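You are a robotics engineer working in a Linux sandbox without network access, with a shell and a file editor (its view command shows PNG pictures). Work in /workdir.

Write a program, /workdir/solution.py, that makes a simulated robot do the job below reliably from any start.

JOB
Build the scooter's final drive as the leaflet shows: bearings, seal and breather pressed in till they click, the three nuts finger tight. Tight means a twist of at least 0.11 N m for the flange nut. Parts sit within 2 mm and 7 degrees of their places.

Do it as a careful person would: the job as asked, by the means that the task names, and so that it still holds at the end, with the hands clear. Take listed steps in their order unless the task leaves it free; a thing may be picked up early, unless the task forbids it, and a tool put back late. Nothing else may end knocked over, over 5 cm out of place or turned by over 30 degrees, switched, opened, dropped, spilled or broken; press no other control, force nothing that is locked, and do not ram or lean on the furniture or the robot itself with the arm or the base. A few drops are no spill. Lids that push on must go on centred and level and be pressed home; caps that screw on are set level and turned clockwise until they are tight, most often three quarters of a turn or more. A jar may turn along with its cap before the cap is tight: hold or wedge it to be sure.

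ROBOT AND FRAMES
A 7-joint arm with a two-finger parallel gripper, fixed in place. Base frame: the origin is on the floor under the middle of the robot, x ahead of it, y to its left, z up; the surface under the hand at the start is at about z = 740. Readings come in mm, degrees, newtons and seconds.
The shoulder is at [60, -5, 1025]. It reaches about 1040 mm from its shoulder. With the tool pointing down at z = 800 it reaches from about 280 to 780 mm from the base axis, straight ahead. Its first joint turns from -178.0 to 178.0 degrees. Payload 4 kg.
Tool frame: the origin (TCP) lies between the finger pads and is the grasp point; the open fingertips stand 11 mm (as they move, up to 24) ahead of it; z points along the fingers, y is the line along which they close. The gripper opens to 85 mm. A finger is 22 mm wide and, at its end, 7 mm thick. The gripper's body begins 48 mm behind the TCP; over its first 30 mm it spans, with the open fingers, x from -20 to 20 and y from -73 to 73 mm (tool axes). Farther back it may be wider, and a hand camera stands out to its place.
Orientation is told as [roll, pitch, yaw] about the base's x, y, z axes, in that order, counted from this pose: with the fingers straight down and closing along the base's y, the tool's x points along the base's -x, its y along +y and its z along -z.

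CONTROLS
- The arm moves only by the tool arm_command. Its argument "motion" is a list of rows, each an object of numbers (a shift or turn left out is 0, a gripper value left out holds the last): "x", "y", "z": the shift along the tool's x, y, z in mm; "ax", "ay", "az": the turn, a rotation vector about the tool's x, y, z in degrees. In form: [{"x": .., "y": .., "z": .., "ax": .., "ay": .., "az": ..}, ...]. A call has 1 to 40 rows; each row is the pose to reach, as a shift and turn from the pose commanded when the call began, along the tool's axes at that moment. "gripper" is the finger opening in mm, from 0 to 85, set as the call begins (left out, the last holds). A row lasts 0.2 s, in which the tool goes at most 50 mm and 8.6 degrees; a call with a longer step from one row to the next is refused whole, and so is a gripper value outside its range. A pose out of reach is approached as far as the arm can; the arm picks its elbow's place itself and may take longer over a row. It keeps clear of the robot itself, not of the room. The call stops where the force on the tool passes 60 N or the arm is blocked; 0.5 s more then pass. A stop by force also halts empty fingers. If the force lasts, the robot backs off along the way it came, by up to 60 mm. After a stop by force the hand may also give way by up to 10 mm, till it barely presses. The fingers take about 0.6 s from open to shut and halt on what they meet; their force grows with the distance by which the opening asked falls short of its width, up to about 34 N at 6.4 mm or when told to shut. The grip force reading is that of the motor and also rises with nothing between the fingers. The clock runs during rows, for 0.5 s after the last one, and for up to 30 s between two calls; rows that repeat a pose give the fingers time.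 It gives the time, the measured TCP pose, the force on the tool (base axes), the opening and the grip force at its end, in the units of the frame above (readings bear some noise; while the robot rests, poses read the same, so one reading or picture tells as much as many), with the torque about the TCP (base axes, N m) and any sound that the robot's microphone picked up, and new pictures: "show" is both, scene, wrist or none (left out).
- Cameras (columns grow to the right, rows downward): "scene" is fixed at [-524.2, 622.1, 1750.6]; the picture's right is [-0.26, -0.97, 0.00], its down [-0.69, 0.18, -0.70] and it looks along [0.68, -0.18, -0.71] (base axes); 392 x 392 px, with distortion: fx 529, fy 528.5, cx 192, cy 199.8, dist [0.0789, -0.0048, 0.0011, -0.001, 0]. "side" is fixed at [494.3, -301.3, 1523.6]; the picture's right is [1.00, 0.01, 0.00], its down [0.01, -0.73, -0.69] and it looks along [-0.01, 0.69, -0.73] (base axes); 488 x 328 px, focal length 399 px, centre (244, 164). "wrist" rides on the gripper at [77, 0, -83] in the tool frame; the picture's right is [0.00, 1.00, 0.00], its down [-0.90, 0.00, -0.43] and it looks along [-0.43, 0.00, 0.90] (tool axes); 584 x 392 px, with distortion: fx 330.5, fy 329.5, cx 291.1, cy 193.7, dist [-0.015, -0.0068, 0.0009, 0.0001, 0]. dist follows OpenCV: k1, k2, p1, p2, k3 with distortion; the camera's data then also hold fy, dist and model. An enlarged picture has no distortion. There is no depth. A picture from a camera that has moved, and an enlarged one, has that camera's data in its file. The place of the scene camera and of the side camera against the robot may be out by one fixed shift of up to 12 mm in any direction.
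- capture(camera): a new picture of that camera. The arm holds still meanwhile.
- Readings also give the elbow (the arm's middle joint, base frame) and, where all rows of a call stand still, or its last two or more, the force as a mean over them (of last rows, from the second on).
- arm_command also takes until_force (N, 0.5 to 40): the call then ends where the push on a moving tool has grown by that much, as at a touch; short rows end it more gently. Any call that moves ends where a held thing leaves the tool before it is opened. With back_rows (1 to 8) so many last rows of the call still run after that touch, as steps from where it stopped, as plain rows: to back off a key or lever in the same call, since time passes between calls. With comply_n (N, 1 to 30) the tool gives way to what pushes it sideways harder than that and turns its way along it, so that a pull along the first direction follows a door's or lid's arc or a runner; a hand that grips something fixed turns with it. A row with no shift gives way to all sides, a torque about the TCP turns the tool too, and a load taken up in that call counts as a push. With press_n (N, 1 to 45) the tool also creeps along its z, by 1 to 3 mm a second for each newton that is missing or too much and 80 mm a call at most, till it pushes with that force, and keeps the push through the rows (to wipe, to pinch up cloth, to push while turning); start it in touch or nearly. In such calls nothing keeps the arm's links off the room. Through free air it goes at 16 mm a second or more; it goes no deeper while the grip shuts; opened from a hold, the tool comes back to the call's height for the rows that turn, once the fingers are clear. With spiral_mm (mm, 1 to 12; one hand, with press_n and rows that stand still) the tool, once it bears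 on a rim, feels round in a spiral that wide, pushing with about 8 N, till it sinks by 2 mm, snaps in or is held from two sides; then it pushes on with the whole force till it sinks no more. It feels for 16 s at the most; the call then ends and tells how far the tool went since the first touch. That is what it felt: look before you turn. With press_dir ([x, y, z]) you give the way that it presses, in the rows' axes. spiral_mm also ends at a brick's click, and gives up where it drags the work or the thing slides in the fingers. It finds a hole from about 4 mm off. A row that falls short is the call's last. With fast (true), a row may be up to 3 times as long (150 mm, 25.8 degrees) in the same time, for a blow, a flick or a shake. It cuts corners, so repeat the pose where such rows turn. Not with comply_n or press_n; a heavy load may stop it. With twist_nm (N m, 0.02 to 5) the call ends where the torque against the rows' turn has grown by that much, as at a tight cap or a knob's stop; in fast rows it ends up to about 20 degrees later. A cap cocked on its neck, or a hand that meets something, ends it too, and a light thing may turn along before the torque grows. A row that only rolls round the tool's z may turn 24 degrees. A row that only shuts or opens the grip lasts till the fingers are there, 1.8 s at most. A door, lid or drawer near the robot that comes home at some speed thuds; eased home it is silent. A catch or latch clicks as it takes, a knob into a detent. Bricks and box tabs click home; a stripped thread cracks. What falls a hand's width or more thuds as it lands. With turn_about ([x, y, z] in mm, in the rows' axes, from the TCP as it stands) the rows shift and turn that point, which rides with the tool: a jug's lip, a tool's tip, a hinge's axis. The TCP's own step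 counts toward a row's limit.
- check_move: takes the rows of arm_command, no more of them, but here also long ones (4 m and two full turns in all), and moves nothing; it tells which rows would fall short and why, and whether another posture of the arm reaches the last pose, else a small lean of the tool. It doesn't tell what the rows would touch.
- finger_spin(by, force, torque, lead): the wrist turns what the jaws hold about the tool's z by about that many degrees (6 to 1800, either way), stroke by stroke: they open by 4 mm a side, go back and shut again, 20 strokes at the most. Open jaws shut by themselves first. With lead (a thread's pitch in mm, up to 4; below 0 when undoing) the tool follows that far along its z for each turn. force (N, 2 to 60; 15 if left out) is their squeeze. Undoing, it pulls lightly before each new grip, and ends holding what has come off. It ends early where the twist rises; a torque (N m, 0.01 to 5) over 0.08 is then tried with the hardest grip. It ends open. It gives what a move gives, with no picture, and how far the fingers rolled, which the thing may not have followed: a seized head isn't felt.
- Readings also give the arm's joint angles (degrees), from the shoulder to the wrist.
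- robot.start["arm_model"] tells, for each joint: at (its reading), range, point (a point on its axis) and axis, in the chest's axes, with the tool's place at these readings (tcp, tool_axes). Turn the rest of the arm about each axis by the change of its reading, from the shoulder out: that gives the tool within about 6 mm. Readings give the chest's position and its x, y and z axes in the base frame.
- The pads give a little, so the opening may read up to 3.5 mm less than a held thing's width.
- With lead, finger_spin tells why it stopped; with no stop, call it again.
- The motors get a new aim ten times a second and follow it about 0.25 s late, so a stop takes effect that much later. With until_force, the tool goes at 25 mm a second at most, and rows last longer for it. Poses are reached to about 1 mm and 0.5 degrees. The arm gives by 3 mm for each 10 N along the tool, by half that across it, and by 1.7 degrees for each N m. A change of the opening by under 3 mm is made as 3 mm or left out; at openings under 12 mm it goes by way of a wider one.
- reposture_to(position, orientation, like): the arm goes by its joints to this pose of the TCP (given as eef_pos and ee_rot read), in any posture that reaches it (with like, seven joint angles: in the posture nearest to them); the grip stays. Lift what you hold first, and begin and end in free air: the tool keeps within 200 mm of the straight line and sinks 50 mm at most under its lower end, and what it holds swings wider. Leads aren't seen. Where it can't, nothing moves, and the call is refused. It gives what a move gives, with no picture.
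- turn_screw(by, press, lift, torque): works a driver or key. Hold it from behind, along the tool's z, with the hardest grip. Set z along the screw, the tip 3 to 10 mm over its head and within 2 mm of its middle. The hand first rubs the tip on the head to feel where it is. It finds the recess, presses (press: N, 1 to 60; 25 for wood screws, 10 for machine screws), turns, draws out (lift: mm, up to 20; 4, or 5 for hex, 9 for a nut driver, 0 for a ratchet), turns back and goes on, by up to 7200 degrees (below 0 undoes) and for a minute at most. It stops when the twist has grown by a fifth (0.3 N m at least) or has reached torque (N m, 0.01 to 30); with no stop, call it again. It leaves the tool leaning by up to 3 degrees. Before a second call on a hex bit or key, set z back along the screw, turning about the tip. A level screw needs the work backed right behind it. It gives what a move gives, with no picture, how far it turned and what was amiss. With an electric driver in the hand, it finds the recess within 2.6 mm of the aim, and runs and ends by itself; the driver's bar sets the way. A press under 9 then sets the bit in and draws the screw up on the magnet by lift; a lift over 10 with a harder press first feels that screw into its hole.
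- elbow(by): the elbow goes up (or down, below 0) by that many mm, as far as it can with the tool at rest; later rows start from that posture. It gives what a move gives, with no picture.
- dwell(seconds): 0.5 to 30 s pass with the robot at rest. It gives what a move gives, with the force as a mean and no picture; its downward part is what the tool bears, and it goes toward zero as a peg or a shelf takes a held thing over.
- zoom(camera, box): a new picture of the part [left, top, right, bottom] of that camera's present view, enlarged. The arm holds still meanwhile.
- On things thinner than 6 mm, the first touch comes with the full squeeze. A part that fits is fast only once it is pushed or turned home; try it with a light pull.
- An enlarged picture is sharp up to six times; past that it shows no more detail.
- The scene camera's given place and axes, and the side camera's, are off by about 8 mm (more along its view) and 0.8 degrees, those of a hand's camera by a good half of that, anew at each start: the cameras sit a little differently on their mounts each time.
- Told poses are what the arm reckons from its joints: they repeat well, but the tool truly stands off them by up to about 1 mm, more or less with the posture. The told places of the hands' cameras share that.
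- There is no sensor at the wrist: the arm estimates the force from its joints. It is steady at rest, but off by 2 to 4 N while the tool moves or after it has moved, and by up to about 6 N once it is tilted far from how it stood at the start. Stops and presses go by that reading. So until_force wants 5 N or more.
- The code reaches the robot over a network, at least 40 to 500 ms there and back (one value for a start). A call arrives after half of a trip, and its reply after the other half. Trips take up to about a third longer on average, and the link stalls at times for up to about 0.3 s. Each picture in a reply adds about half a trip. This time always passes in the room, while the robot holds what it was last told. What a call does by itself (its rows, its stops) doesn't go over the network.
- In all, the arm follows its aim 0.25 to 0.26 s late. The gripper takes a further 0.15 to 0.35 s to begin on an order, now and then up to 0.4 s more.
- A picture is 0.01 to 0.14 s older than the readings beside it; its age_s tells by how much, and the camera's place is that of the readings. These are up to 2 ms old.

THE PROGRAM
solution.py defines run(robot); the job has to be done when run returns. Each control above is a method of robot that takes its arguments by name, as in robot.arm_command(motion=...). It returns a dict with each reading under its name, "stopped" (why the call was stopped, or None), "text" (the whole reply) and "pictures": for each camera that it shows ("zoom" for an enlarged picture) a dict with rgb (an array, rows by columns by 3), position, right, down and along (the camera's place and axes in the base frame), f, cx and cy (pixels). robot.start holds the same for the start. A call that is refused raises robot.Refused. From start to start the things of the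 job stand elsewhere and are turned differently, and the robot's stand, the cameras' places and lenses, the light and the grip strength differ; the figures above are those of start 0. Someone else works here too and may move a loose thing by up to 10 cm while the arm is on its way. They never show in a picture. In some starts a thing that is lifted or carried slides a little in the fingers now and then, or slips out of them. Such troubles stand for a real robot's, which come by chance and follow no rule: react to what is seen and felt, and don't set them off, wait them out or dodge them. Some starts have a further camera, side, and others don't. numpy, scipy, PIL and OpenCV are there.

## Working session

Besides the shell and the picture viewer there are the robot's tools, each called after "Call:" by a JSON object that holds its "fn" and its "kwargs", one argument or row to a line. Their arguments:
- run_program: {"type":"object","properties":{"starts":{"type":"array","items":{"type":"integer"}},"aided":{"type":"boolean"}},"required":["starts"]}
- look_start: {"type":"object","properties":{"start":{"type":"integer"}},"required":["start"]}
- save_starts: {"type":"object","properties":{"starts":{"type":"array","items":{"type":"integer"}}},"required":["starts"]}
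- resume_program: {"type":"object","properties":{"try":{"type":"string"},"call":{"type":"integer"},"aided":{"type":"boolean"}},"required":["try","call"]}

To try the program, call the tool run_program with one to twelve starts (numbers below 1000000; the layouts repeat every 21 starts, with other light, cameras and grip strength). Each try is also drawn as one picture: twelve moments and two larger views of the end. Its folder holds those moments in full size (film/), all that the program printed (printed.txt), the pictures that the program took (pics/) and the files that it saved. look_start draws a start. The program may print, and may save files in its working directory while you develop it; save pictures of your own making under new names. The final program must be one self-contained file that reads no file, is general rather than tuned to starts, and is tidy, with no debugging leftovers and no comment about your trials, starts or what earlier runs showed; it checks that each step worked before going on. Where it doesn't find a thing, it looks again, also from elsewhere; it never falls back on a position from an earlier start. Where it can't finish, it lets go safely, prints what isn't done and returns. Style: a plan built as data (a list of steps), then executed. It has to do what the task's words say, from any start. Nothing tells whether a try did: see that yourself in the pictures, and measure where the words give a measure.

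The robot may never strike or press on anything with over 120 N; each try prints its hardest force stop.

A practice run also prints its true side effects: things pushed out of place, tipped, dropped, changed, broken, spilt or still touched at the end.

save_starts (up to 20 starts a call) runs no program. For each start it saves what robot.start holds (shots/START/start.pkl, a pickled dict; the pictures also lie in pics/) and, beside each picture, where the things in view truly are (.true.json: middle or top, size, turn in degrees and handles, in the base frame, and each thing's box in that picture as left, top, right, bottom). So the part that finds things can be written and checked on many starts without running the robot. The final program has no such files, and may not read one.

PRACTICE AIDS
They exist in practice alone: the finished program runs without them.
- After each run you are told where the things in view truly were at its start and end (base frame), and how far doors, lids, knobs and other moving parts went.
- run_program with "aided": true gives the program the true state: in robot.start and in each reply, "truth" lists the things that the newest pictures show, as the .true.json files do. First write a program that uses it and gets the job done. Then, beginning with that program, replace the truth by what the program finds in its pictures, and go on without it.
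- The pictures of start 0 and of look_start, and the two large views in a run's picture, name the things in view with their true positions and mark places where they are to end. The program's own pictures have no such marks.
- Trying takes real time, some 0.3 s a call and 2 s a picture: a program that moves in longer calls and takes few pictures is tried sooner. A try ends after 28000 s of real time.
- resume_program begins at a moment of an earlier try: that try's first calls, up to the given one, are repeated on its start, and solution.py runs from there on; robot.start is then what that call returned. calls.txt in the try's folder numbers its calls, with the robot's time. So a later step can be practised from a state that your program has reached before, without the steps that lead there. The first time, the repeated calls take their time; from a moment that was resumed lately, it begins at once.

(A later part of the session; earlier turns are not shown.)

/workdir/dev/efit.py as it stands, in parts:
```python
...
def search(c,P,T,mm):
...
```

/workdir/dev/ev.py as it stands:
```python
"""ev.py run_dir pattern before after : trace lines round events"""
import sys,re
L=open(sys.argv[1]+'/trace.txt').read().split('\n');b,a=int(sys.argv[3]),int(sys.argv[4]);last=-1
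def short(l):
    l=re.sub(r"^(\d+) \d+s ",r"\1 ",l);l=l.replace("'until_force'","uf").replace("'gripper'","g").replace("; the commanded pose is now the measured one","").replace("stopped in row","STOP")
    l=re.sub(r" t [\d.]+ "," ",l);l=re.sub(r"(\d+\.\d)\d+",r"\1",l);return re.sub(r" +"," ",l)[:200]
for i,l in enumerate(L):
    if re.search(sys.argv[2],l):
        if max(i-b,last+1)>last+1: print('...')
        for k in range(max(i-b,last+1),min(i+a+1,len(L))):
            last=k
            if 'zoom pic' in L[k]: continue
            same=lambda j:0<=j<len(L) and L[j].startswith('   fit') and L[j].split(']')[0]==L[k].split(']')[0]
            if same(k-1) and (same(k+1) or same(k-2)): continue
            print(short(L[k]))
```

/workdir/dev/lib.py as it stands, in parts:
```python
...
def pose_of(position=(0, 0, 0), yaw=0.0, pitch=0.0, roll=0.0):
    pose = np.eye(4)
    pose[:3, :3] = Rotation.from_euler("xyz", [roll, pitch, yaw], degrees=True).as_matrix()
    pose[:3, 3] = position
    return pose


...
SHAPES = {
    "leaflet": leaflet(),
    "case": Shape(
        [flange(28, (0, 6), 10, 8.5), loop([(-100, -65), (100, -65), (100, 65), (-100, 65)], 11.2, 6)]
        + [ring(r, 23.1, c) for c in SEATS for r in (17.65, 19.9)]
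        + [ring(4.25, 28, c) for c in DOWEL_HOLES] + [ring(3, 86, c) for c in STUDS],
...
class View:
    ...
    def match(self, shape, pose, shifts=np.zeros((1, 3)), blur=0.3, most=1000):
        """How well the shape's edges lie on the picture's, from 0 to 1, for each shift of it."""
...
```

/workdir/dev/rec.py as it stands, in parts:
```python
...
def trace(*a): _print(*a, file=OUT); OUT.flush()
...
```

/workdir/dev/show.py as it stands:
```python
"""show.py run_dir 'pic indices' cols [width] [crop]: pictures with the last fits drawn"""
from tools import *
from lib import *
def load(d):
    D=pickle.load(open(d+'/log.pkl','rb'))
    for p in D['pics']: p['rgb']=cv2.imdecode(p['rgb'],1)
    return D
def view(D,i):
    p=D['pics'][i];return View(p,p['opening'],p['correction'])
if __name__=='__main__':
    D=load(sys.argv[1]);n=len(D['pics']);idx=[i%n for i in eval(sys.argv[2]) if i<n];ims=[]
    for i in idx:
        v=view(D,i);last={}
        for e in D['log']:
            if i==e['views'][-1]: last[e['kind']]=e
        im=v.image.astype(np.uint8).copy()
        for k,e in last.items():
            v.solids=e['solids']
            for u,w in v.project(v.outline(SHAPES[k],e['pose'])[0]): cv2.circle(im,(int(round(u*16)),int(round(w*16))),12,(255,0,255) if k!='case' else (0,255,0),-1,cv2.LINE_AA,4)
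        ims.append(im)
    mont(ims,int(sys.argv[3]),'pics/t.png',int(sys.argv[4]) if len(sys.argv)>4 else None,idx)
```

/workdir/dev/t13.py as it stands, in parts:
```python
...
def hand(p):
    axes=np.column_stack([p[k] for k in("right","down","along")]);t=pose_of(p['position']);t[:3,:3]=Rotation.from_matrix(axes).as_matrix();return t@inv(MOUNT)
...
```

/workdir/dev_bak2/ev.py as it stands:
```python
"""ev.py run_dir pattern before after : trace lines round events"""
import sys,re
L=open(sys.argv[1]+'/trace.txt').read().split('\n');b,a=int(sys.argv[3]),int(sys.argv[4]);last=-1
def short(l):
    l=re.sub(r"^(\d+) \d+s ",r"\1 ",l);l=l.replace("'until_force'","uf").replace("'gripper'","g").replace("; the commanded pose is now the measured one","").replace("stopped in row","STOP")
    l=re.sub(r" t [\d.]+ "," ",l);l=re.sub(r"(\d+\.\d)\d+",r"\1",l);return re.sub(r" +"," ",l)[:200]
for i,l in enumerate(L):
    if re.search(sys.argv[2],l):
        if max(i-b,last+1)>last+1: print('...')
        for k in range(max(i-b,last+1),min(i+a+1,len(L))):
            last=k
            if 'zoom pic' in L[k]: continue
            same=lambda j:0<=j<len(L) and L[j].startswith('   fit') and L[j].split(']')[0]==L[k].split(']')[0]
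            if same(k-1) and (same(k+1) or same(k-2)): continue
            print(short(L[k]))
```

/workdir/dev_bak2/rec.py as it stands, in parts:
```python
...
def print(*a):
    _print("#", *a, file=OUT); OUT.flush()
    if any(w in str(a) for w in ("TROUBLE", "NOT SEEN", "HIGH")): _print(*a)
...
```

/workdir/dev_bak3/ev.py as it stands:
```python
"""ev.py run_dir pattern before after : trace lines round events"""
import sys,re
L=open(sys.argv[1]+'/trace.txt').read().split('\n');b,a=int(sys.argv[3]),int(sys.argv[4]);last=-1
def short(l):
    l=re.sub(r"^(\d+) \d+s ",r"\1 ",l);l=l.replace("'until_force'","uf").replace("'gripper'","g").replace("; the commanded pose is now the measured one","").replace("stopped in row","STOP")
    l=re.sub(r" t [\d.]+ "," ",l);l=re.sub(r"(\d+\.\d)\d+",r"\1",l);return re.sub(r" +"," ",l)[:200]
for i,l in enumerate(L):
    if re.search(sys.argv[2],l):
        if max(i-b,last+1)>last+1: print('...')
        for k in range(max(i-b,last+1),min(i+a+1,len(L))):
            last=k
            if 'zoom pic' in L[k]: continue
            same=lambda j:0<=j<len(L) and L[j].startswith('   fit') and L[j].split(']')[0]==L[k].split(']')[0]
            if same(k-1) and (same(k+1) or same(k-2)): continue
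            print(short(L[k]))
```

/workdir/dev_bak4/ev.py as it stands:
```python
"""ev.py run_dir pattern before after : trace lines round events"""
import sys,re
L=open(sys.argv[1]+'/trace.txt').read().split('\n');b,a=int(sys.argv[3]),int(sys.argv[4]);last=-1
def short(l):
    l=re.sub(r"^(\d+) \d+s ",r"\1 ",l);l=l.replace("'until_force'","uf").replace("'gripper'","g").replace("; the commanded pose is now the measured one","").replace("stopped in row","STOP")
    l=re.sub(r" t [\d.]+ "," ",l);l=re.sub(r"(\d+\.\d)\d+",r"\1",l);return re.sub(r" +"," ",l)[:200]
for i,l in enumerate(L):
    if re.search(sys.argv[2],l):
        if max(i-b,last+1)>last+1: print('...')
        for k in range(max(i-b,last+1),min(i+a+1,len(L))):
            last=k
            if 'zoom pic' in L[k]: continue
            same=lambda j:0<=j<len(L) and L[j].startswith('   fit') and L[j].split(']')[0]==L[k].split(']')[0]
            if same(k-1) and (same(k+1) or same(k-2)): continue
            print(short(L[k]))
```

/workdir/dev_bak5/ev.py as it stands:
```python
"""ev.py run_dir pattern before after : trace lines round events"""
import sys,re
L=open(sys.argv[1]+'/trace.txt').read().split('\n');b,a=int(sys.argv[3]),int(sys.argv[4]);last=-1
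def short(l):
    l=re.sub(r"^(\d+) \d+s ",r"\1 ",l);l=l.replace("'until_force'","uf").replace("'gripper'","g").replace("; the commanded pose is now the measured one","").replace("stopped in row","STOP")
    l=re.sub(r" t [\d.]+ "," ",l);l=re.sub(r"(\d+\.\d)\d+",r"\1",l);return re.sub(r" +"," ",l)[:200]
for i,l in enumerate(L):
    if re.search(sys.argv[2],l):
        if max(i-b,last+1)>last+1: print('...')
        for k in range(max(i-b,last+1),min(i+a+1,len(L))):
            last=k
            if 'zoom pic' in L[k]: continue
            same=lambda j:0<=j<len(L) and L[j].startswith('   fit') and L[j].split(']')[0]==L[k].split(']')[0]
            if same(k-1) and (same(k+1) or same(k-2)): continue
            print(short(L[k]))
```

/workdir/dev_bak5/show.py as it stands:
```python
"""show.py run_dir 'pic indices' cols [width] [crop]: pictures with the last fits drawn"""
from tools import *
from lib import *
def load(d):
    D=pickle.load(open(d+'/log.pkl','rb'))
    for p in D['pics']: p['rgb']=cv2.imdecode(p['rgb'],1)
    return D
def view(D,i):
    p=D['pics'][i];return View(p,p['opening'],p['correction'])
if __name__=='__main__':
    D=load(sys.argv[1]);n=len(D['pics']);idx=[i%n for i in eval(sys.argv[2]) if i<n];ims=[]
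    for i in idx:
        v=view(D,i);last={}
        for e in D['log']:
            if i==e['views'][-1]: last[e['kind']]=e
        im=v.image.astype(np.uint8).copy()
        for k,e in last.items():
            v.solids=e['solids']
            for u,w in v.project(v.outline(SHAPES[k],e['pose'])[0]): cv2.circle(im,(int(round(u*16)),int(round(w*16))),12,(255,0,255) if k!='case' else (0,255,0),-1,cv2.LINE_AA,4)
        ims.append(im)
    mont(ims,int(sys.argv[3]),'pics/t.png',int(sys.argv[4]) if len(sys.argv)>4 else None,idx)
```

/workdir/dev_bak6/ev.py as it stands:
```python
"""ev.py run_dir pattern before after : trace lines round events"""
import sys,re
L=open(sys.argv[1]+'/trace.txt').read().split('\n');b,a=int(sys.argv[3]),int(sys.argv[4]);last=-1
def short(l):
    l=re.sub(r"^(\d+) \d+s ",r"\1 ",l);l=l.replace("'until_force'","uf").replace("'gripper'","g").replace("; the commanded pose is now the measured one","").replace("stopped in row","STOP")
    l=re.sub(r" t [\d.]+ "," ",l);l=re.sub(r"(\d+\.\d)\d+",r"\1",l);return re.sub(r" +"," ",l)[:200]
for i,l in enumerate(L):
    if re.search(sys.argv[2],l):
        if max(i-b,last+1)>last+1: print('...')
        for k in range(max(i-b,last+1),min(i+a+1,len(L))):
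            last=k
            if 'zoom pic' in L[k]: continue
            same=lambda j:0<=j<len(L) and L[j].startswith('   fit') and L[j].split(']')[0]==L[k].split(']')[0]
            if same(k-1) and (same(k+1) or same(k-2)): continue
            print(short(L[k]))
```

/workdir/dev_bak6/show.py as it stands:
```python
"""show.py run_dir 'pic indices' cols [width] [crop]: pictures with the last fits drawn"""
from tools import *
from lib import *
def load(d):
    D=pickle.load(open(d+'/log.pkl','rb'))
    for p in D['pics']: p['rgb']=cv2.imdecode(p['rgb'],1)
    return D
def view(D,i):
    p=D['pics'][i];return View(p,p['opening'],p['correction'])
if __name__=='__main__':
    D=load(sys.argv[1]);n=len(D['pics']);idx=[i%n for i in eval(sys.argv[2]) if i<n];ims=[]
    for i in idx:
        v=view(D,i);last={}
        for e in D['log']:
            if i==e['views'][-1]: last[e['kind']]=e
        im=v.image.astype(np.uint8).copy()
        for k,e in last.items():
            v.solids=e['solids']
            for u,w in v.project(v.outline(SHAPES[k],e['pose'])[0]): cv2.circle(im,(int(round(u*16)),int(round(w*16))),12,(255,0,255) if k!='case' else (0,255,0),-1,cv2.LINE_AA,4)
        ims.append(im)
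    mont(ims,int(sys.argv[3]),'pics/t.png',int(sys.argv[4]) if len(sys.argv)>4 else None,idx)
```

View /workdir/pics/t.png

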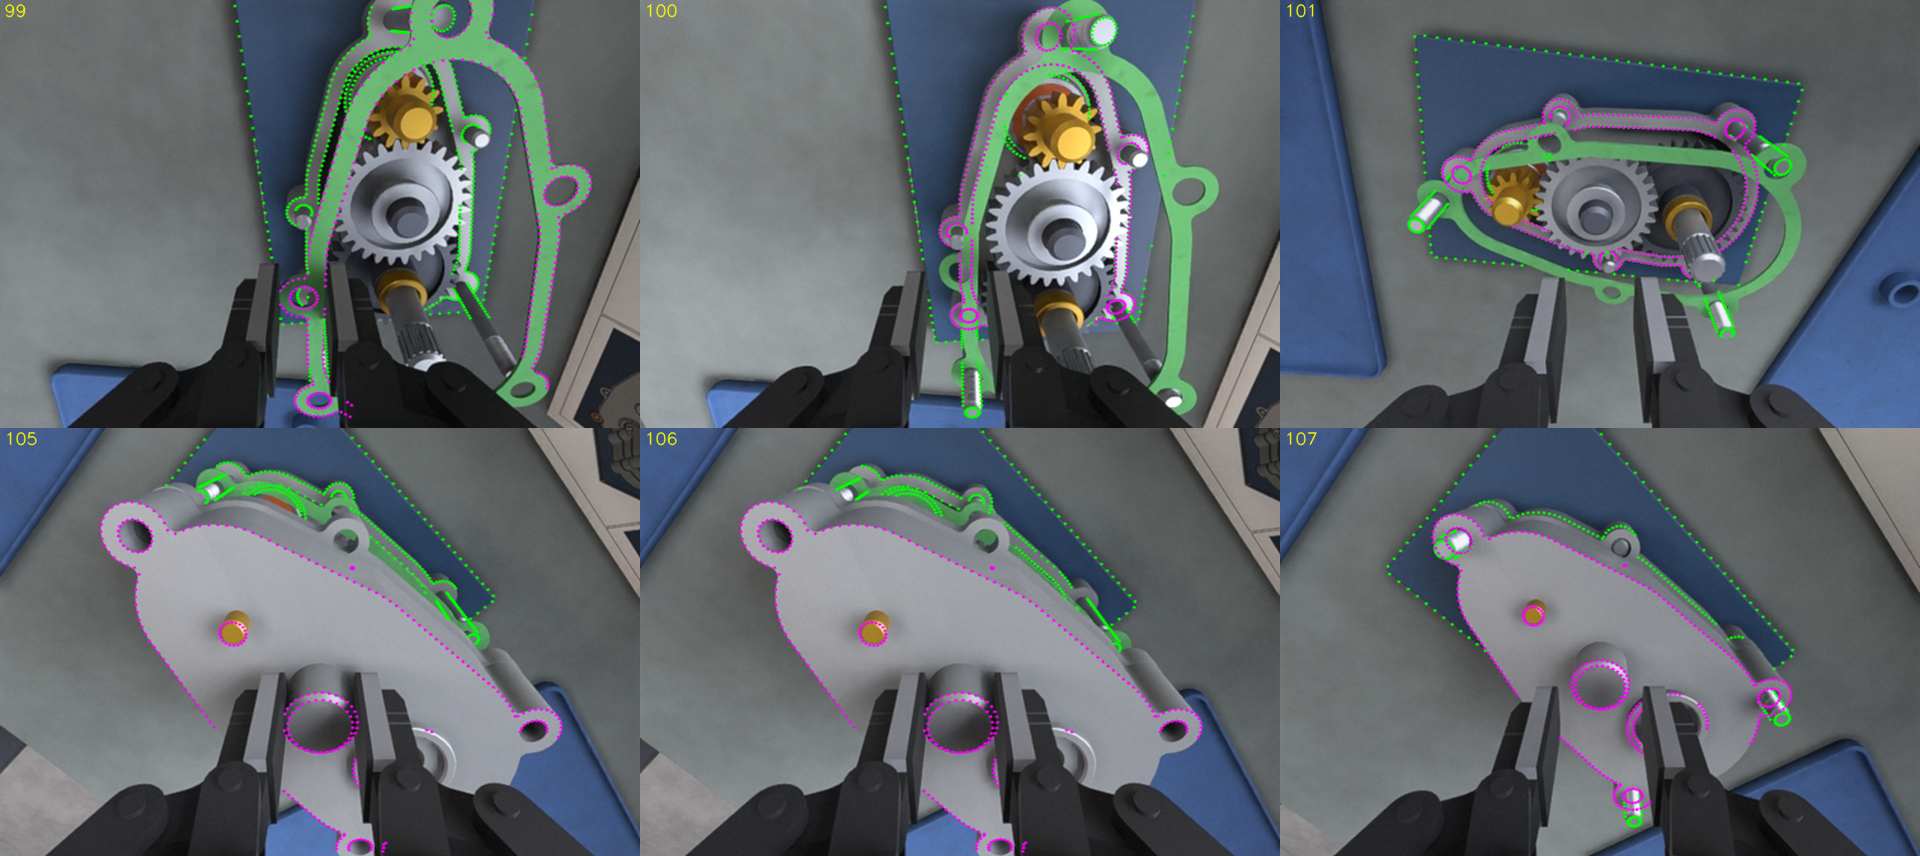

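```bash
cd /workdir; cat > dev/t31.py <<'EOF'
import re,glob
for d in sorted(glob.glob('runs/024_start*'))[5:9]:
    prev=85;out=[]
    for l in open(d+'/trace.txt'):
        m=re.search(r" w ([\d.]+) ([\d.-]+) e",l)
        if not m: continue
        w,f=map(float,m.groups());g=re.search(r"'gripper': ([\d.]+)",l)
        if g and f<0.5 and abs(float(g[1])-prev)>2 and 12<float(g[1])<80: out.append('%s%+.1f'%('o' if float(g[1])>prev else 'c',w-float(g[1])))
        prev=w
    print(d,' '.join(out[:60]))
EOF
python3 dev/t31.py; python3 dev/ev.py runs/024_start54 "doesn't go in" 44 24 | cut -c1-150
```

```text
runs/024_start50 c+0.1 o-0.2 c-0.3 o+0.5 o-0.2 c-0.3 o-0.1 o-0.2 c-0.3 o-0.1 c+0.0 o-0.3 o+0.0 o-0.3 o-0.5 o+0.1 o-0.4 c+0.0 o+0.0 o-0.5 o+0.1 o+0.2 o-0.1 c-0.2 o-0.5 o-0.5 o-0.5 o-0.7 o-0.4 o-0.1 o-0.1 c+0.1 o+0.4 o+0.1 o+0.7 o+0.7 o+0.7 o+0.7 o+0.7 o+0.7 o+0.1 o+0.1 o+0.7 o+0.7 o+0.7 o+0.7 o+0.7 o+0.7 o+0.1 o+0.1 o+0.7 o+0.7 o+0.7 o+0.7 o+0.7 o+0.7 o+0.2 o-0.1 c+0.0 o+0.0
runs/024_start51 c-0.5 o+0.7 c+0.4 o+0.2 o-0.2 c-0.3 o-0.2 o-0.2 c-0.3 o-0.2 c-0.1 o-0.3 o-0.1 o-0.3 o-0.4 o+0.2 o-0.5 c-0.1 o+0.0 o-0.4 o+0.2 o+0.2 o+0.0 c-0.2 o-0.4 o-0.2 o+0.5 o+0.7 o-0.2 o+0.4 o+0.6 o+0.4 c+0.6 o+0.4 o+0.1 o-0.2 o-0.2 o+0.6 o+0.6 o+0.6 o+0.6 o+0.4 o+0.1 o-0.2 o-0.2 o+0.6 o+0.6 o+0.6 o+0.6 o+0.4 o+0.1 o-0.2 o+0.6 o-0.2 o+0.6 o+0.6 o+0.6 o+0.2 o-0.3 c-0.3
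runs/024_start52 c+0.4 o-0.3 c-0.2 o-0.1 o-0.3 c-0.2 o-0.1 o-0.3 c-0.2 o-0.1 c+0.0 o+0.0 o+0.0 o+0.0 o-0.6 o+0.2 o+0.1 c+0.4 o+0.0 o-0.6 o-0.1 o-0.4 o-0.3 c-0.4 o-0.3 o-0.4 o-0.3 o-0.2 o-0.5 o-0.3 o+0.5 c+0.7 o+0.4 o+0.3 o+0.7 o+0.7 o+0.7 o+0.7 o+0.7 o+0.7 o+0.4 o+0.3 o+0.7 o+0.7 o+0.7 o+0.7 o+0.7 o+0.7 o+0.4 o+0.3 o+0.7 o+0.7 o+0.7 o+0.7 o+0.7 o+0.7 o+0.4 o+0.0 c+0.1 o-0.1
runs/024_start53 c+0.0 o+0.6 c-0.4 o+0.6 o+0.6 c+0.4 o+0.6 o+0.2 c+0.4 o+0.2 c-0.5 o-0.3 o-0.1 o-0.3 o+0.4 o-0.2 o+1.0 o+0.4 c-0.5 o-0.3 o-0.4 c+0.5 o+0.5 c+0.4 c+0.0 o+0.2 o+0.2 o-0.4 c-0.6 o-0.4 o-0.2 o+0.4 o+0.6 o-0.4 o-0.6 o+0.4 c+0.2 o+0.0 o+0.2 o-0.2 o-0.2 o+0.6 o-0.2 o+0.6 o+0.6 o+0.0 o+0.2 o-0.2 o-0.6 o-0.2 o-0.6 o+0.6 o+0.6 o+0.0 o+0.2 o-0.2 o-0.2 o+0.6 o-0.2 o-0.6
...
 fit countershaft [38, 39] [604.4 159. 744.7] d [-0.0 0.1 0. ] yaw 15.0 tilt 0.0 q 0.8
 fit countershaft [38, 39] [602.4 158.2 740.5] d [0.3 0.0 0. ] yaw 15.2 tilt 0.0 q 0.7
 fit countershaft [39] [604.4 158.8 744.7] d [ 0.0 -0.1 0. ] yaw 15.1 tilt 0.0 q 0.8
105 arm 3 {uf: 7} [604.2, 159.4, 797.7] [0.0, 0.0, -164.9] F [-0.6, 0.8, 1.0] w 23.6 0.1 e 1299 
 fit countershaft [40] [604.5 159.2 744.7] d [ 0.1 -0.1 0. ] yaw 15.2 tilt 0.0 q 0.8
107 arm 3 {g: 0.0} [604.1, 159.4, 797.9] [0.0, 0.0, -164.9] F [-1.2, 0.6, 1.1] w 14.4 34.0 e 1299 
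108 arm 4 {} [604.9, 159.5, 812.6] [0.0, 0.1, -164.9] F [-0.2, 0.2, 1.1] w 14.4 33.2 e 1306 
109 arm 11 {} [485.3, 304.5, 904.8] [-0.1, 0.0, -150.2] F [-0.5, -2.4, -0.5] w 14.4 33.6 e 1365 
 fit countershaft [41] [486.2 303.8 856.3 ] d [-0.0 0.1 0.2] yaw 30.3 tilt 0.1 q 0.2
 fit case [41] [487.9 304.3 740.5] d [-0.1 0.0 0. ] yaw -44.9 tilt 0.0 q 0.7
111 arm 6 {} [486.5, 306.0, 824.9] [-0.1, 0.0, -150.3] F [-0.1, -1.7, 6.9] w 14.4 33.8 e 1336 
 fit countershaft [42] [487.2 305.2 775.9 ] d [ 0.0 -0.0 -0.2] yaw 30.5 tilt 0.1 q 0.1
 fit case [42] [488.0 304.1 740.5] d [-0.3 -0.2 0. ] yaw -44.9 tilt 0.0 q 0.8
113 arm 3 {uf: 10.0} [486.6, 306.5, 824.6] [0.1, 0.5, -150.8] F [3.4, -1.2, 0.5] w 14.4 34.3 e 1337 STOP 2: FORCE
# lower 17.6 
114 arm 2 {} [485.7, 306.2, 829.5] [0.2, 0.4, -150.8] F [3.1, -1.2, -1.1] w 14.4 33.3 e 1339 
115 arm 2 {} [486.1, 306.2, 824.6] [0.0, 0.0, -150.8] F [4.2, -2.5, 3.7] w 14.4 33.8 e 1336 
 fit countershaft [43] [486.7 305.6 772.4 ] d [-0.1 -0.0 0. ] yaw 30.1 tilt 0.1 q 0.1
 fit case [43] [488.0 304.3 740.5] d [-0.0 -0.3 0. ] yaw -44.9 tilt 0.0 q 0.8
117 arm 3 {uf: 10.0} [485.9, 306.1, 824.5] [0.1, 0.2, -150.8] F [3.9, -2.0, 1.7] w 14.4 34.5 e 1337 STOP 2: FORCE
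# lower 14.3 
118 arm 2 {} [484.6, 306.0, 829.0] [0.1, -0.2, -150.8] F [3.5, -1.9, -0.5] w 14.4 33.5 e 1337 
119 arm 2 {} [485.1, 306.2, 826.1] [0.2, -0.6, -150.9] F [3.0, -2.3, 0.9] w 14.4 34.4 e 1334 
 fit countershaft [44] [485.2 305.2 779.2] d [0.1 0.0 0.2] yaw 30.3 tilt 0.6 q 0.1
 fit case [44] [487.7 304.3 740.5] d [-0.2 -0.0 0. ] yaw -44.9 tilt 0.0 q 0.8
121 arm 3 {uf: 10.0} [486.1, 306.8, 824.4] [0.2, 0.0, -150.9] F [2.6, -0.5, 0.9] w 14.4 33.7 e 1336 STOP 2: FORCE
# lower 19.7 
122 arm 2 {} [485.3, 306.7, 829.0] [0.1, -0.2, -151.3] F [2.8, -2.7, -0.9] w 14.4 33.8 e 1337 
123 arm 2 {} [486.3, 306.6, 824.6] [-0.4, -0.2, -151.3] F [1.4, -5.5, 6.1] w 14.4 33.3 e 1335 
 fit countershaft [45] [487.0 306.2 775.8] d [ 0.4 0.0 -0.1] yaw 29.4 tilt 0.4 q 0.1
 fit case [45] [487.8 304.4 740.5] d [ 0.0 -0.4 0. ] yaw -44.9 tilt 0.0 q 0.8
125 arm 3 {uf: 10.0} [486.2, 307.0, 824.6] [0.1, 0.5, -151.0] F [2.9, -2.8, -0.1] w 14.4 33.6 e 1337 STOP 2: FORCE
# lower 18.1 
126 arm 2 {} [484.6, 306.5, 828.6] [0.2, 0.5, -151.0] F [2.7, -2.7, -2.0] w 14.4 33.5 e 1339 
127 arm 13 {} [602.1, 160.7, 813.5] [0.0, -0.4, -165.4] F [1.1, -0.9, -1.1] w 14.4 33.9 e 1307 
128 arm 3 {uf: 6} [602.7, 160.6, 810.9] [0.1, -0.3, -165.4] F [1.3, -1.7, -0.8] w 14.4 33.3 e 1305 STOP 2: FORCE
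129 arm 3 {g: 20.7} [601.9, 161.0, 810.9] [0.0, -0.8, -165.4] F [-1.2, -0.9, 0.2] w 20.3 0.0 e 1304 
130 arm 5 {} [601.7, 160.9, 846.6] [0.0, -0.8, -165.4] F [-0.2, -0.7, 1.2] w 20.9 0.0 e 1319 
# TROUBLE the countershaft doesn't go in
131 arm 3 {} [602.0, 161.0, 904.3] [0.0, -0.8, -165.4] F [-1.3, 0.3, -2.4] w 20.9 0.1 e 1338 
132 arm 3 {} [569.6, 106.3, 875.3] [-0.2, -0.3, -168.2] F [1.3, -0.2, 0.6] w 20.9 0.1 e 1355 
 fit countershaft [46] [603.6 159.5 744.7] d [-0.3 0.1 0. ] yaw 19.4 tilt 0.1 q 0.7
 fit countershaft [46] [602.8 160.3 740.5] d [-0.1 -0.0 0. ] yaw 19.4 tilt 0.1 q 0.7
134 arm 5 {g: 23.7} [603.8, 159.9, 833.6] [0.3, -0.1, -160.5] F [0.9, 1.9, -0.7] w 23.6 0.1 e 1315 
 fit countershaft [47] [603.7 159.2 744.7] d [0.1 0.1 0. ] yaw 19.4 tilt 0.1 q 0.8
 fit countershaft [46, 47] [603.7 159.3 744.7] d [-0.0 0.1 0. ] yaw 19.2 tilt 0.1 q 0.8
 fit countershaft [46, 47] [601.8 158.4 740.5] d [ 0.3 0.1 -0. ] yaw 19.3 tilt 0.1 q 0.7
 fit countershaft [47] [603.7 159.2 744.7] d [ 0.0 -0.1 0. ] yaw 19.4 tilt 0.1 q 0.8
136 arm 3 {uf: 7} [604.1, 159.2, 797.0] [0.1, -0.5, -160.5] F [0.5, -1.3, -0.4] w 23.6 0.0 e 1298 
 fit countershaft [48] [603.8 159.0 744.7] d [ 0.1 -0.1 0. ] yaw 19.5 tilt 0.1 q 0.7
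138 arm 3 {g: 0.0} [604.3, 159.3, 797.3] [0.1, -0.5, -160.5] F [0.2, -1.8, -0.2] w 14.4 33.9 e 1298 
139 arm 4 {} [604.1, 159.2, 811.5] [0.1, -0.5, -160.5] F [0.4, -0.2, -3.0] w 14.4 33.4 e 1305 
140 arm 11 {} [486.8, 306.2, 903.8] [0.1, 0.0, -149.9] F [-1.1, -1.0, -1.3] w 14.4 33.9 e 1364 
 fit countershaft [49] [486.5 305.2 851.5] d [ 0.0 -0.0 -0.0] yaw 30.9 tilt 0.1 q 0.7
 fit case [49] [487.4 303.6 740.5] d [-0.4 -0.2 0. ] yaw -44.9 tilt 0.0 q 0.8
142 arm 5 {} [486.2, 305.7, 826.0] [-0.2, -0.4, -151.0] F [-0.3, -0.7, -1.0] w 14.4 33.9 e 1335 
 fit countershaft [50] [486.1 305.9 770.6] d [ 0.1 -0.2 0.1] yaw 31.3 tilt 0.2 q 0.7
 fit case [50] [488.0 304.3 740.5] d [0.1 0.1 0. ] yaw -44.9 tilt 0.0 q 0.8
```

```bash
cd /workdir; python3 dev/show.py runs/024_start54 "[40,41,42,44,49,50]" 3 560; python3 dev/ev.py runs/024_start46 "slipped" 3 75 | grep -v "fit\|^\.\.\." | cut -c1-170 | head -90
```

```text
430 arm 3 {g: 24.5} [87.2, 532.0, 770.6] [0.1, -0.4, -89.3] F [-2.4, -1.3, 0.6] w 28.1 13.4 e 1301 
431 arm 4 {} [87.4, 531.9, 784.5] [0.1, -0.4, -89.4] F [-1.3, -0.9, -1.3] w 28.1 14.4 e 1308 
432 arm 18 {} [363.9, 456.8, 877.2] [0.1, 0.2, -142.2] F [-1.3, -2.0, 0.1] w 23.1 0.0 e 1343 heard: thud|STOP 12: the held thing left the tool
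# TROUBLE the part slipped out of the fingers
433 arm 2 {} [364.0, 457.3, 876.2] [0.2, 0.2, -142.0] F [-0.7, -1.1, -0.5] w 23.1 0.1 e 1343 
434 arm 5 {} [348.1, 433.0, 1001.9] [-0.2, 0.1, -142.0] F [-1.5, -1.2, -0.9] w 23.1 0.1 e 1386 
435 rep 0 {'position': [325.8, 399.6, 1100.0], 'orientation': [0.0, 25.5, -123.6], 'like': [56.3, 0.0, 0.0, 95.0, 0.0, 60.0, 0.0]} [326.1, 400.1, 1100.3] [0.1, 25.5, -123
436 arm 5 {g: 85.0} [378.5, 415.1, 970.7] [-0.2, 25.3, -127.5] F [-2.8, 0.6, 0.1] w 85.2 0.0 e 1425 
438 arm 3 {g: 85.0} [320.9, 454.7, 971.0] [0.0, 25.7, -120.1] F [-1.0, -1.1, -0.4] w 85.2 0.1 e 1425 
440 arm 5 {} [386.8, 490.2, 930.4] [0.3, -0.1, -123.5] F [-1.3, -0.2, 0.0] w 85.2 0.0 e 1330 
442 arm 17 {} [324.3, 459.6, 931.6] [0.0, -0.2, -0.2] F [-1.3, -1.7, -0.6] w 85.2 0.0 e 1354 
444 arm 20 {} [361.7, 435.9, 931.0] [0.0, -0.1, -159.9] F [-1.4, -1.1, -0.1] w 85.2 0.0 e 1367 
445 arm 12 {} [381.6, 421.7, 931.9] [-0.1, -0.2, 112.8] F [-1.8, -1.4, -0.9] w 85.2 0.1 e 1359 
# tumbled 0 [132, 133, 134, 135, 136] cpu 19 [(0.8, [320.3, 419.8, 749.0], 3), (0.6, [321.2, 420.5, 754.9], 9), (0.3, [323.8, 424.4, 758.0], 70)] truth []
447 arm 3 {} [330.9, 400.6, 884.5] [0.2, 0.2, 115.6] F [-1.4, -1.1, 0.6] w 85.2 0.3 e 1369 
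449 arm 17 {} [332.8, 438.7, 885.7] [0.1, 0.0, -121.9] F [-1.0, -1.7, 0.2] w 85.2 0.1 e 1362 
451 arm 17 {} [298.6, 420.6, 884.5] [0.1, 0.1, 0.5] F [-0.6, -0.8, -0.5] w 85.2 0.1 e 1357 
# close [137, 138, 139, 132, 133] 0.8 [320.5, 419.9, 749.2] 4
# find_fallen (([320.5, 419.9, 749.2], 4), 'case', [-182.0, -69.0, 8.0]) cpu 24
453 arm 17 {} [330.1, 358.7, 876.2] [0.2, 0.1, -127.1] F [-2.0, -0.7, -1.8] w 85.2 0.0 e 1390 
455 arm 8 {g: 37.0} [320.9, 420.0, 790.3] [0.3, 0.1, -119.9] F [-1.3, -2.3, 0.2] w 37.6 0.1 e 1333 
457 arm 3 {uf: 7} [320.2, 420.8, 773.9] [0.0, -0.2, -119.4] F [-1.8, -1.2, 2.5] w 37.6 0.0 e 1324 STOP 3: FORCE
458 arm 2 {} [320.3, 420.7, 774.1] [0.0, -0.2, -119.4] F [-1.6, -0.9, 1.3] w 37.6 0.1 e 1325 
460 arm 3 {g: 24.5} [320.7, 420.6, 775.7] [0.1, -0.2, -119.4] F [-1.0, -2.7, 2.6] w 24.8 0.7 e 1325 
461 arm 3 {g: 37.0} [320.6, 420.4, 774.4] [0.1, -0.1, -119.4] F [-0.6, -2.1, -0.7] w 36.7 0.0 e 1324 
# TROUBLE the fingers missed the seal
462 arm 4 {} [320.4, 420.8, 876.1] [0.1, -0.1, -119.4] F [-2.2, 0.3, -0.1] w 36.7 0.0 e 1369 
463 arm 5 {} [330.4, 358.7, 875.6] [0.3, 0.1, -127.2] F [-1.5, -1.5, -1.2] w 36.7 0.1 e 1389 
465 arm 14 {g: 37.0} [320.8, 420.0, 790.3] [0.0, -0.2, -179.5] F [-1.7, -1.9, 0.2] w 36.7 0.0 e 1332 
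467 arm 3 {uf: 7} [320.2, 420.6, 773.8] [0.0, 0.0, -179.5] F [-2.5, -0.7, 5.6] w 36.7 0.4 e 1325 
468 arm 2 {} [320.2, 420.5, 773.8] [0.0, 0.0, -179.5] F [-2.4, -0.8, 5.7] w 36.7 1.0 e 1325 
470 arm 3 {g: 24.5} [321.1, 421.8, 776.3] [0.0, 0.1, -179.6] F [-1.7, 0.4, -1.4] w 24.8 0.0 e 1326 STOP 3: the held thing left the tool
471 arm 3 {g: 37.0} [321.0, 421.7, 776.3] [0.0, 0.1, -179.6] F [-1.7, 0.4, -1.3] w 36.7 0.0 e 1326 
# TROUBLE the fingers missed the seal
472 arm 4 {} [320.6, 420.7, 876.2] [0.0, 0.1, -179.6] F [-1.8, -1.4, -0.5] w 36.7 0.1 e 1369 
473 arm 11 {} [330.8, 357.5, 875.3] [0.0, 0.2, -127.2] F [-2.4, -0.7, -1.5] w 36.7 0.1 e 1389 
475 arm 14 {g: 37.0} [320.3, 419.5, 791.4] [-0.1, 3.0, -58.6] F [0.5, -1.0, -0.6] w 36.7 0.0 e 1329 
477 arm 3 {uf: 7} [321.0, 419.5, 770.7] [-0.1, 3.0, -58.6] F [-1.9, -0.5, 0.1] w 36.7 0.0 e 1318 
479 arm 3 {g: 24.5} [321.0, 419.6, 770.9] [0.0, 3.1, -58.6] F [-1.8, -0.6, 0.0] w 28.1 14.1 e 1318 
480 arm 4 {} [320.7, 419.4, 785.3] [0.0, 3.1, -58.6] F [-1.3, -0.5, -2.6] w 28.1 13.9 e 1325 
481 arm 20 {} [518.1, 305.5, 877.6] [0.1, 3.3, -166.0] F [-1.1, -2.3, -0.3] w 28.1 14.0 e 1349 
```

View /workdir/pics/t.png

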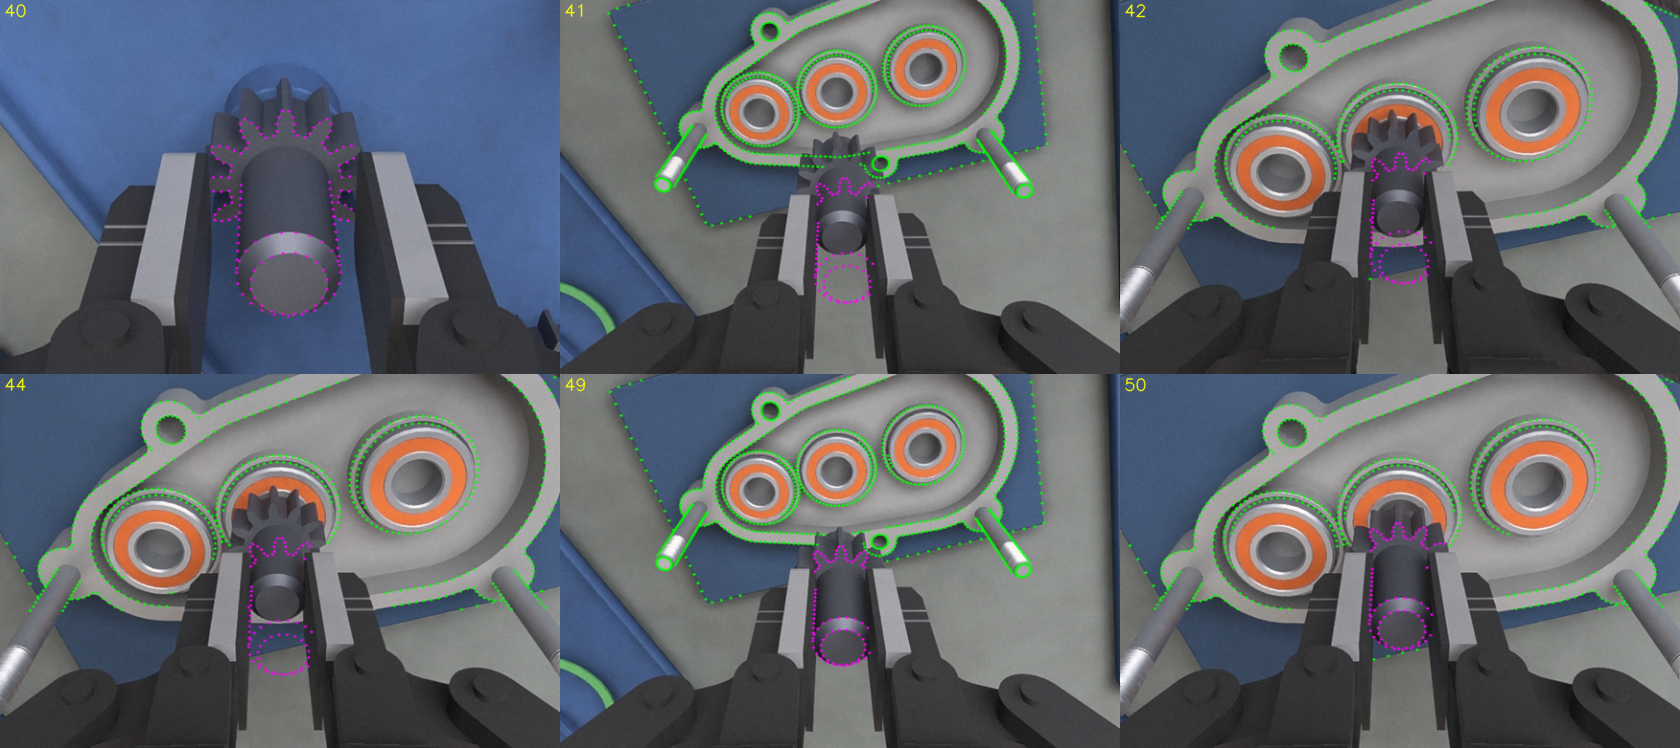

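```bash
cd /workdir; cat > dev/t32.py <<'EOF'
from show import *
D=load('runs/024_start54');sh=SHAPES['countershaft']
for i in (41,42):
    v=view(D,i);e=[e for e in D['log'] if e['views']==[41] and e['kind']=='countershaft'][0];H=inv(view(D,41).hand)@e['start']
    P=v.hand@H;ax=v.hand[:3,:3];res=[]
    sl=np.array([(x,0,z) for x in np.linspace(-12,12,25) for z in np.linspace(-8,20,57)])
    for pitch in range(-20,21,2):
        Q=v.hand@pose_of((0,0,15),0,pitch)@pose_of((0,0,-15))@H
        s=v.match(sh,Q,sl@ax.T,0.4,300);res.append((round(float(s.max()),2),pitch,sl[s.argmax()]))
    print(i,sorted(res,key=lambda r:-r[0])[:4])
EOF
python3 dev/t32.py; python3 dev/ev.py runs/024_start53 "slipped" 3 60 | grep -v "fit\|^\.\.\." | cut -c1-190 | grep -v "^[0-9]* arm [0-9]* {} .* w 8[45]" | head -70
```

```text
41 [(0.32, -10, array([12. ,  0. , -1.5])), (0.32, 2, array([ 4.,  0., 13.])), (0.31, -20, array([-6. ,  0. , -2.5])), (0.31, -8, array([11. ,  0. ,  0.5]))]
42 [(0.33, -6, array([11. ,  0. , -2.5])), (0.32, -12, array([10.,  0.,  1.])), (0.31, -18, array([11.,  0., -4.])), (0.31, -14, array([11.,  0., -1.]))]
192 arm 3 {g: 0.0} [493.7, 83.9, 779.6] [-0.2, 0.0, -172.4] F [0.3, -2.1, 1.4] w 22.8 40.0 e 1347 
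193 arm 4 {} [493.9, 84.6, 793.8] [-0.2, 0.0, -172.4] F [0.5, 0.4, -1.3] w 22.8 40.1 e 1355 
194 arm 19 {} [335.3, 351.2, 885.5] [-0.2, -0.4, -129.6] F [1.2, -2.4, 0.6] w 0.0 32.4 e 1392 STOP 12: the held thing left the tool
# TROUBLE the part slipped out of the fingers
195 arm 3 {g: 8.0} [335.3, 351.0, 885.3] [-0.3, -0.4, -129.8] F [0.9, -2.2, 0.5] w 8.0 0.0 e 1393 
196 arm 2 {} [335.3, 351.0, 885.3] [-0.3, -0.4, -129.8] F [0.9, -2.2, 0.5] w 8.0 0.1 e 1393 
197 arm 5 {} [380.7, 409.1, 1001.0] [0.1, -0.2, -129.8] F [0.3, -1.9, 1.1] w 8.0 0.0 e 1386 
198 rep 0 {'position': [356.1, 377.7, 1100.0], 'orientation': [0.0, 25.5, -128.0], 'like': [51.9, 0.0, 0.0, 95.0, 0.0, 60.0, 0.0]} [356.0, 377.9, 1100.1] [-0.1, 25.5, -128.0] F [0.4, -0.2, 0
199 arm 5 {g: 85.0} [346.7, 308.4, 971.1] [-0.2, 25.5, -132.8] F [1.1, -2.1, -0.3] w 85.2 0.0 e 1444 
201 arm 3 {g: 85.0} [290.9, 352.2, 970.3] [0.4, 25.4, -123.3] F [-1.6, -2.0, 1.2] w 85.2 0.0 e 1444 
# tumbled 0 [71, 72, 73, 74, 75] cpu 34 [(0.6, [404.9, 280.7, 752.1], 165), (0.1, [403.7, 280.2, 778.1], 133), (0.1, [400.3, 281.0, 752.8], 35)] truth []
# close [76, 77, 78, 71, 72] 0.7 [404.9, 280.5, 752.2] 165
# find_fallen (([404.9, 280.5, 752.2], 165), 'case', [108.0, -75.0, 11.0]) cpu 49
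# plan_cross_grasp (array([ 38., 447., 776., -20., -39., -19.]), np.float64(43.7), 'room 3.9', 'low 5.4') cpu 6
217 arm 20 {g: 52.7} [482.7, 304.6, 904.9] [-0.3, 0.1, -161.9] F [-0.9, -1.4, 0.7] w 53.2 0.1 e 1366 
218 arm 1 {g: 52.7} [482.7, 304.2, 905.1] [-0.3, 0.2, -161.8] F [-1.0, -1.5, 0.7] w 53.2 0.1 e 1366 
219 arm 9 {} [437.0, 270.7, 861.8] [-19.1, -39.3, -161.7] F [-0.7, 0.7, 4.6] w 53.2 0.1 e 1246 
220 arm 5 {uf: 7} [414.2, 275.5, 778.3] [-19.1, -39.2, -161.7] F [0.9, -1.7, 6.4] w 53.6 1.4 e 1213 
221 arm 2 {} [413.5, 275.8, 778.6] [-19.1, -39.2, -161.7] F [1.2, -0.9, 5.1] w 53.6 0.8 e 1215 
222 arm 3 {g: 0.0} [413.8, 275.3, 779.1] [-19.0, -39.3, -161.7] F [0.4, 0.1, 5.8] w 49.2 38.7 e 1214 
223 arm 3 {g: 52.7} [413.0, 275.8, 778.2] [-18.9, -39.3, -161.7] F [-0.4, 0.2, 1.7] w 53.2 0.1 e 1214 
# TROUBLE the fingers missed the small gear
224 arm 5 {} [412.8, 274.9, 905.0] [-19.0, -39.2, -161.8] F [-0.7, 0.0, 1.9] w 53.2 0.0 e 1282 
225 arm 7 {} [470.3, 320.3, 1001.1] [-0.2, 0.2, -162.0] F [0.7, -1.9, -0.4] w 53.2 0.1 e 1387 
226 rep 0 {'position': [438.4, 295.2, 1100.0], 'orientation': [0.0, 25.5, -142.0], 'like': [37.9, 0.0, 0.0, 95.0, 0.0, 60.0, 0.0]} [438.3, 295.2, 1100.4] [-0.1, 25.5, -142.0] F [0.5, -0.3, -
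227 arm 5 {g: 85.0} [405.8, 234.1, 970.6] [0.4, 25.4, -145.6] F [1.4, -1.6, 2.1] w 85.2 0.0 e 1443 
229 arm 3 {g: 85.0} [362.2, 289.7, 971.0] [-0.1, 25.5, -136.5] F [0.6, -1.8, 0.2] w 85.2 0.0 e 1443 
# tumbled 1 [79, 80, 81, 82, 83] cpu 36 [(0.7, [401.5, 281.2, 751.9], 165), (0.4, [401.2, 279.2, 755.7], 175), (0.0, [399.2, 280.2, 769.4], 129)] truth []
# close [84, 85, 86, 79, 80] 0.7 [401.6, 281.1, 752.4] 165
# find_fallen (([401.6, 281.1, 752.4], 165), 'case', [105.0, -77.0, 11.0]) cpu 50
# plan_cross_grasp (array([ 39., 442., 768., 10., -2., -8.]), np.float64(59.0), 'room 6.5', 'low 5.4') cpu 8
245 arm 16 {g: 68.0} [466.1, 324.9, 904.1] [-0.1, -0.3, -130.8] F [-0.2, -1.3, 1.0] w 68.4 0.0 e 1362 
250 arm 4 {} [402.8, 279.1, 783.5] [-7.6, -1.9, -130.4] F [1.1, -2.7, 0.4] w 59.2 39.5 e 1339 
# plan_setting_down (array([ 11., 442., 773., 4., 0., 0.]), 'tilt', 165) cpu 0
251 arm 13 {} [489.8, 103.0, 905.0] [-7.3, -1.5, -156.5] F [0.0, -1.2, 3.0] w 7.2 0.0 e 1393 heard: thud|STOP 10: the held thing left the tool
# TROUBLE the part slipped out of the fingers
252 arm 2 {} [489.5, 103.1, 905.0] [-7.2, -1.5, -156.5] F [-0.3, -1.2, 2.9] w 0.0 33.0 e 1392 
253 arm 5 {} [565.9, 121.2, 1001.0] [0.1, -0.1, -156.6] F [0.2, 0.3, 1.6] w 0.0 32.3 e 1386 
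254 rep 0 {'position': [526.7, 111.8, 1100.0], 'orientation': [0.0, 25.5, -166.5], 'like': [13.4, 0.0, 0.0, 95.0, 0.0, 60.0, 0.0]} [526.4, 111.2, 1100.2] [0.1, 25.6, -166.6] F [-0.6, -1.2, -
255 arm 5 {g: 85.0} [472.9, 65.2, 970.6] [0.0, 25.3, -170.9] F [1.4, -2.1, -0.3] w 85.2 0.1 e 1444 
257 arm 3 {g: 85.0} [456.0, 133.7, 971.3] [-0.1, 25.6, -161.5] F [0.3, -1.3, -0.3] w 84.8 0.0 e 1443 
# tumbled 2 [87, 88, 89, 90, 91] cpu 29 [(0.8, [534.0, 115.6, 753.4], 0), (0.5, [533.8, 115.4, 757.6], 11), (0.2, [532.7, 115.5, 762.7], 7)] truth []
# close [92, 93, 94, 87, 88] 0.8 [533.8, 115.5, 753.7] 0
# find_fallen (([533.8, 115.5, 753.7], 0), 'case', [315.0, -101.0, 13.0]) cpu 45
274 arm 7 {g: 32.0} [534.2, 115.0, 796.8] [0.0, -0.3, -162.3] F [1.7, -0.2, 1.0] w 32.0 0.1 e 1339 
276 arm 3 {uf: 7} [534.7, 115.6, 779.8] [0.0, -0.2, -162.4] F [0.5, -1.2, 3.5] w 32.0 0.0 e 1330 
278 arm 3 {g: 0.0} [534.6, 115.8, 779.9] [0.0, -0.2, -162.4] F [0.7, -0.5, 2.3] w 22.8 39.8 e 1330 
279 arm 4 {} [534.6, 115.6, 793.8] [0.0, -0.2, -162.4] F [0.2, -1.7, -2.6] w 22.8 39.4 e 1337 
280 arm 15 {} [379.7, 411.5, 885.1] [0.2, -0.3, -81.3] F [1.4, -2.4, 0.7] w 22.8 39.8 e 1346 
282 arm 3 {} [381.0, 411.7, 849.5] [-0.1, -0.2, -81.0] F [-0.3, -1.1, 0.9] w 22.8 39.4 e 1333 
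284 arm 3 {uf: 10.0} [381.1, 411.5, 818.2] [0.0, -0.1, -81.0] F [-1.1, -2.2, 8.0] w 22.8 39.9 e 1319 
# lower -0.2 
285 arm 2 {} [381.1, 411.5, 818.2] [-0.1, -0.1, -81.0] F [-0.2, -0.9, 2.7] w 22.8 38.9 e 1320 
286 arm 3 {g: 29.0} [381.1, 411.5, 818.2] [-0.1, -0.1, -81.0] F [-0.2, -1.0, 2.6] w 29.2 0.0 e 1320 
287 arm 3 {} [380.7, 411.4, 836.0] [-0.1, -0.1, -81.0] F [0.2, -1.2, -0.4] w 29.2 0.0 e 1328 
# gauge (np.float64(0.2), False) 
=== step 9 washer from call 288
289 arm 14 {} [615.1, 71.3, 876.1] [-0.1, 0.0, -172.7] F [0.7, -0.6, 0.5] w 29.2 0.1 e 1335 
```

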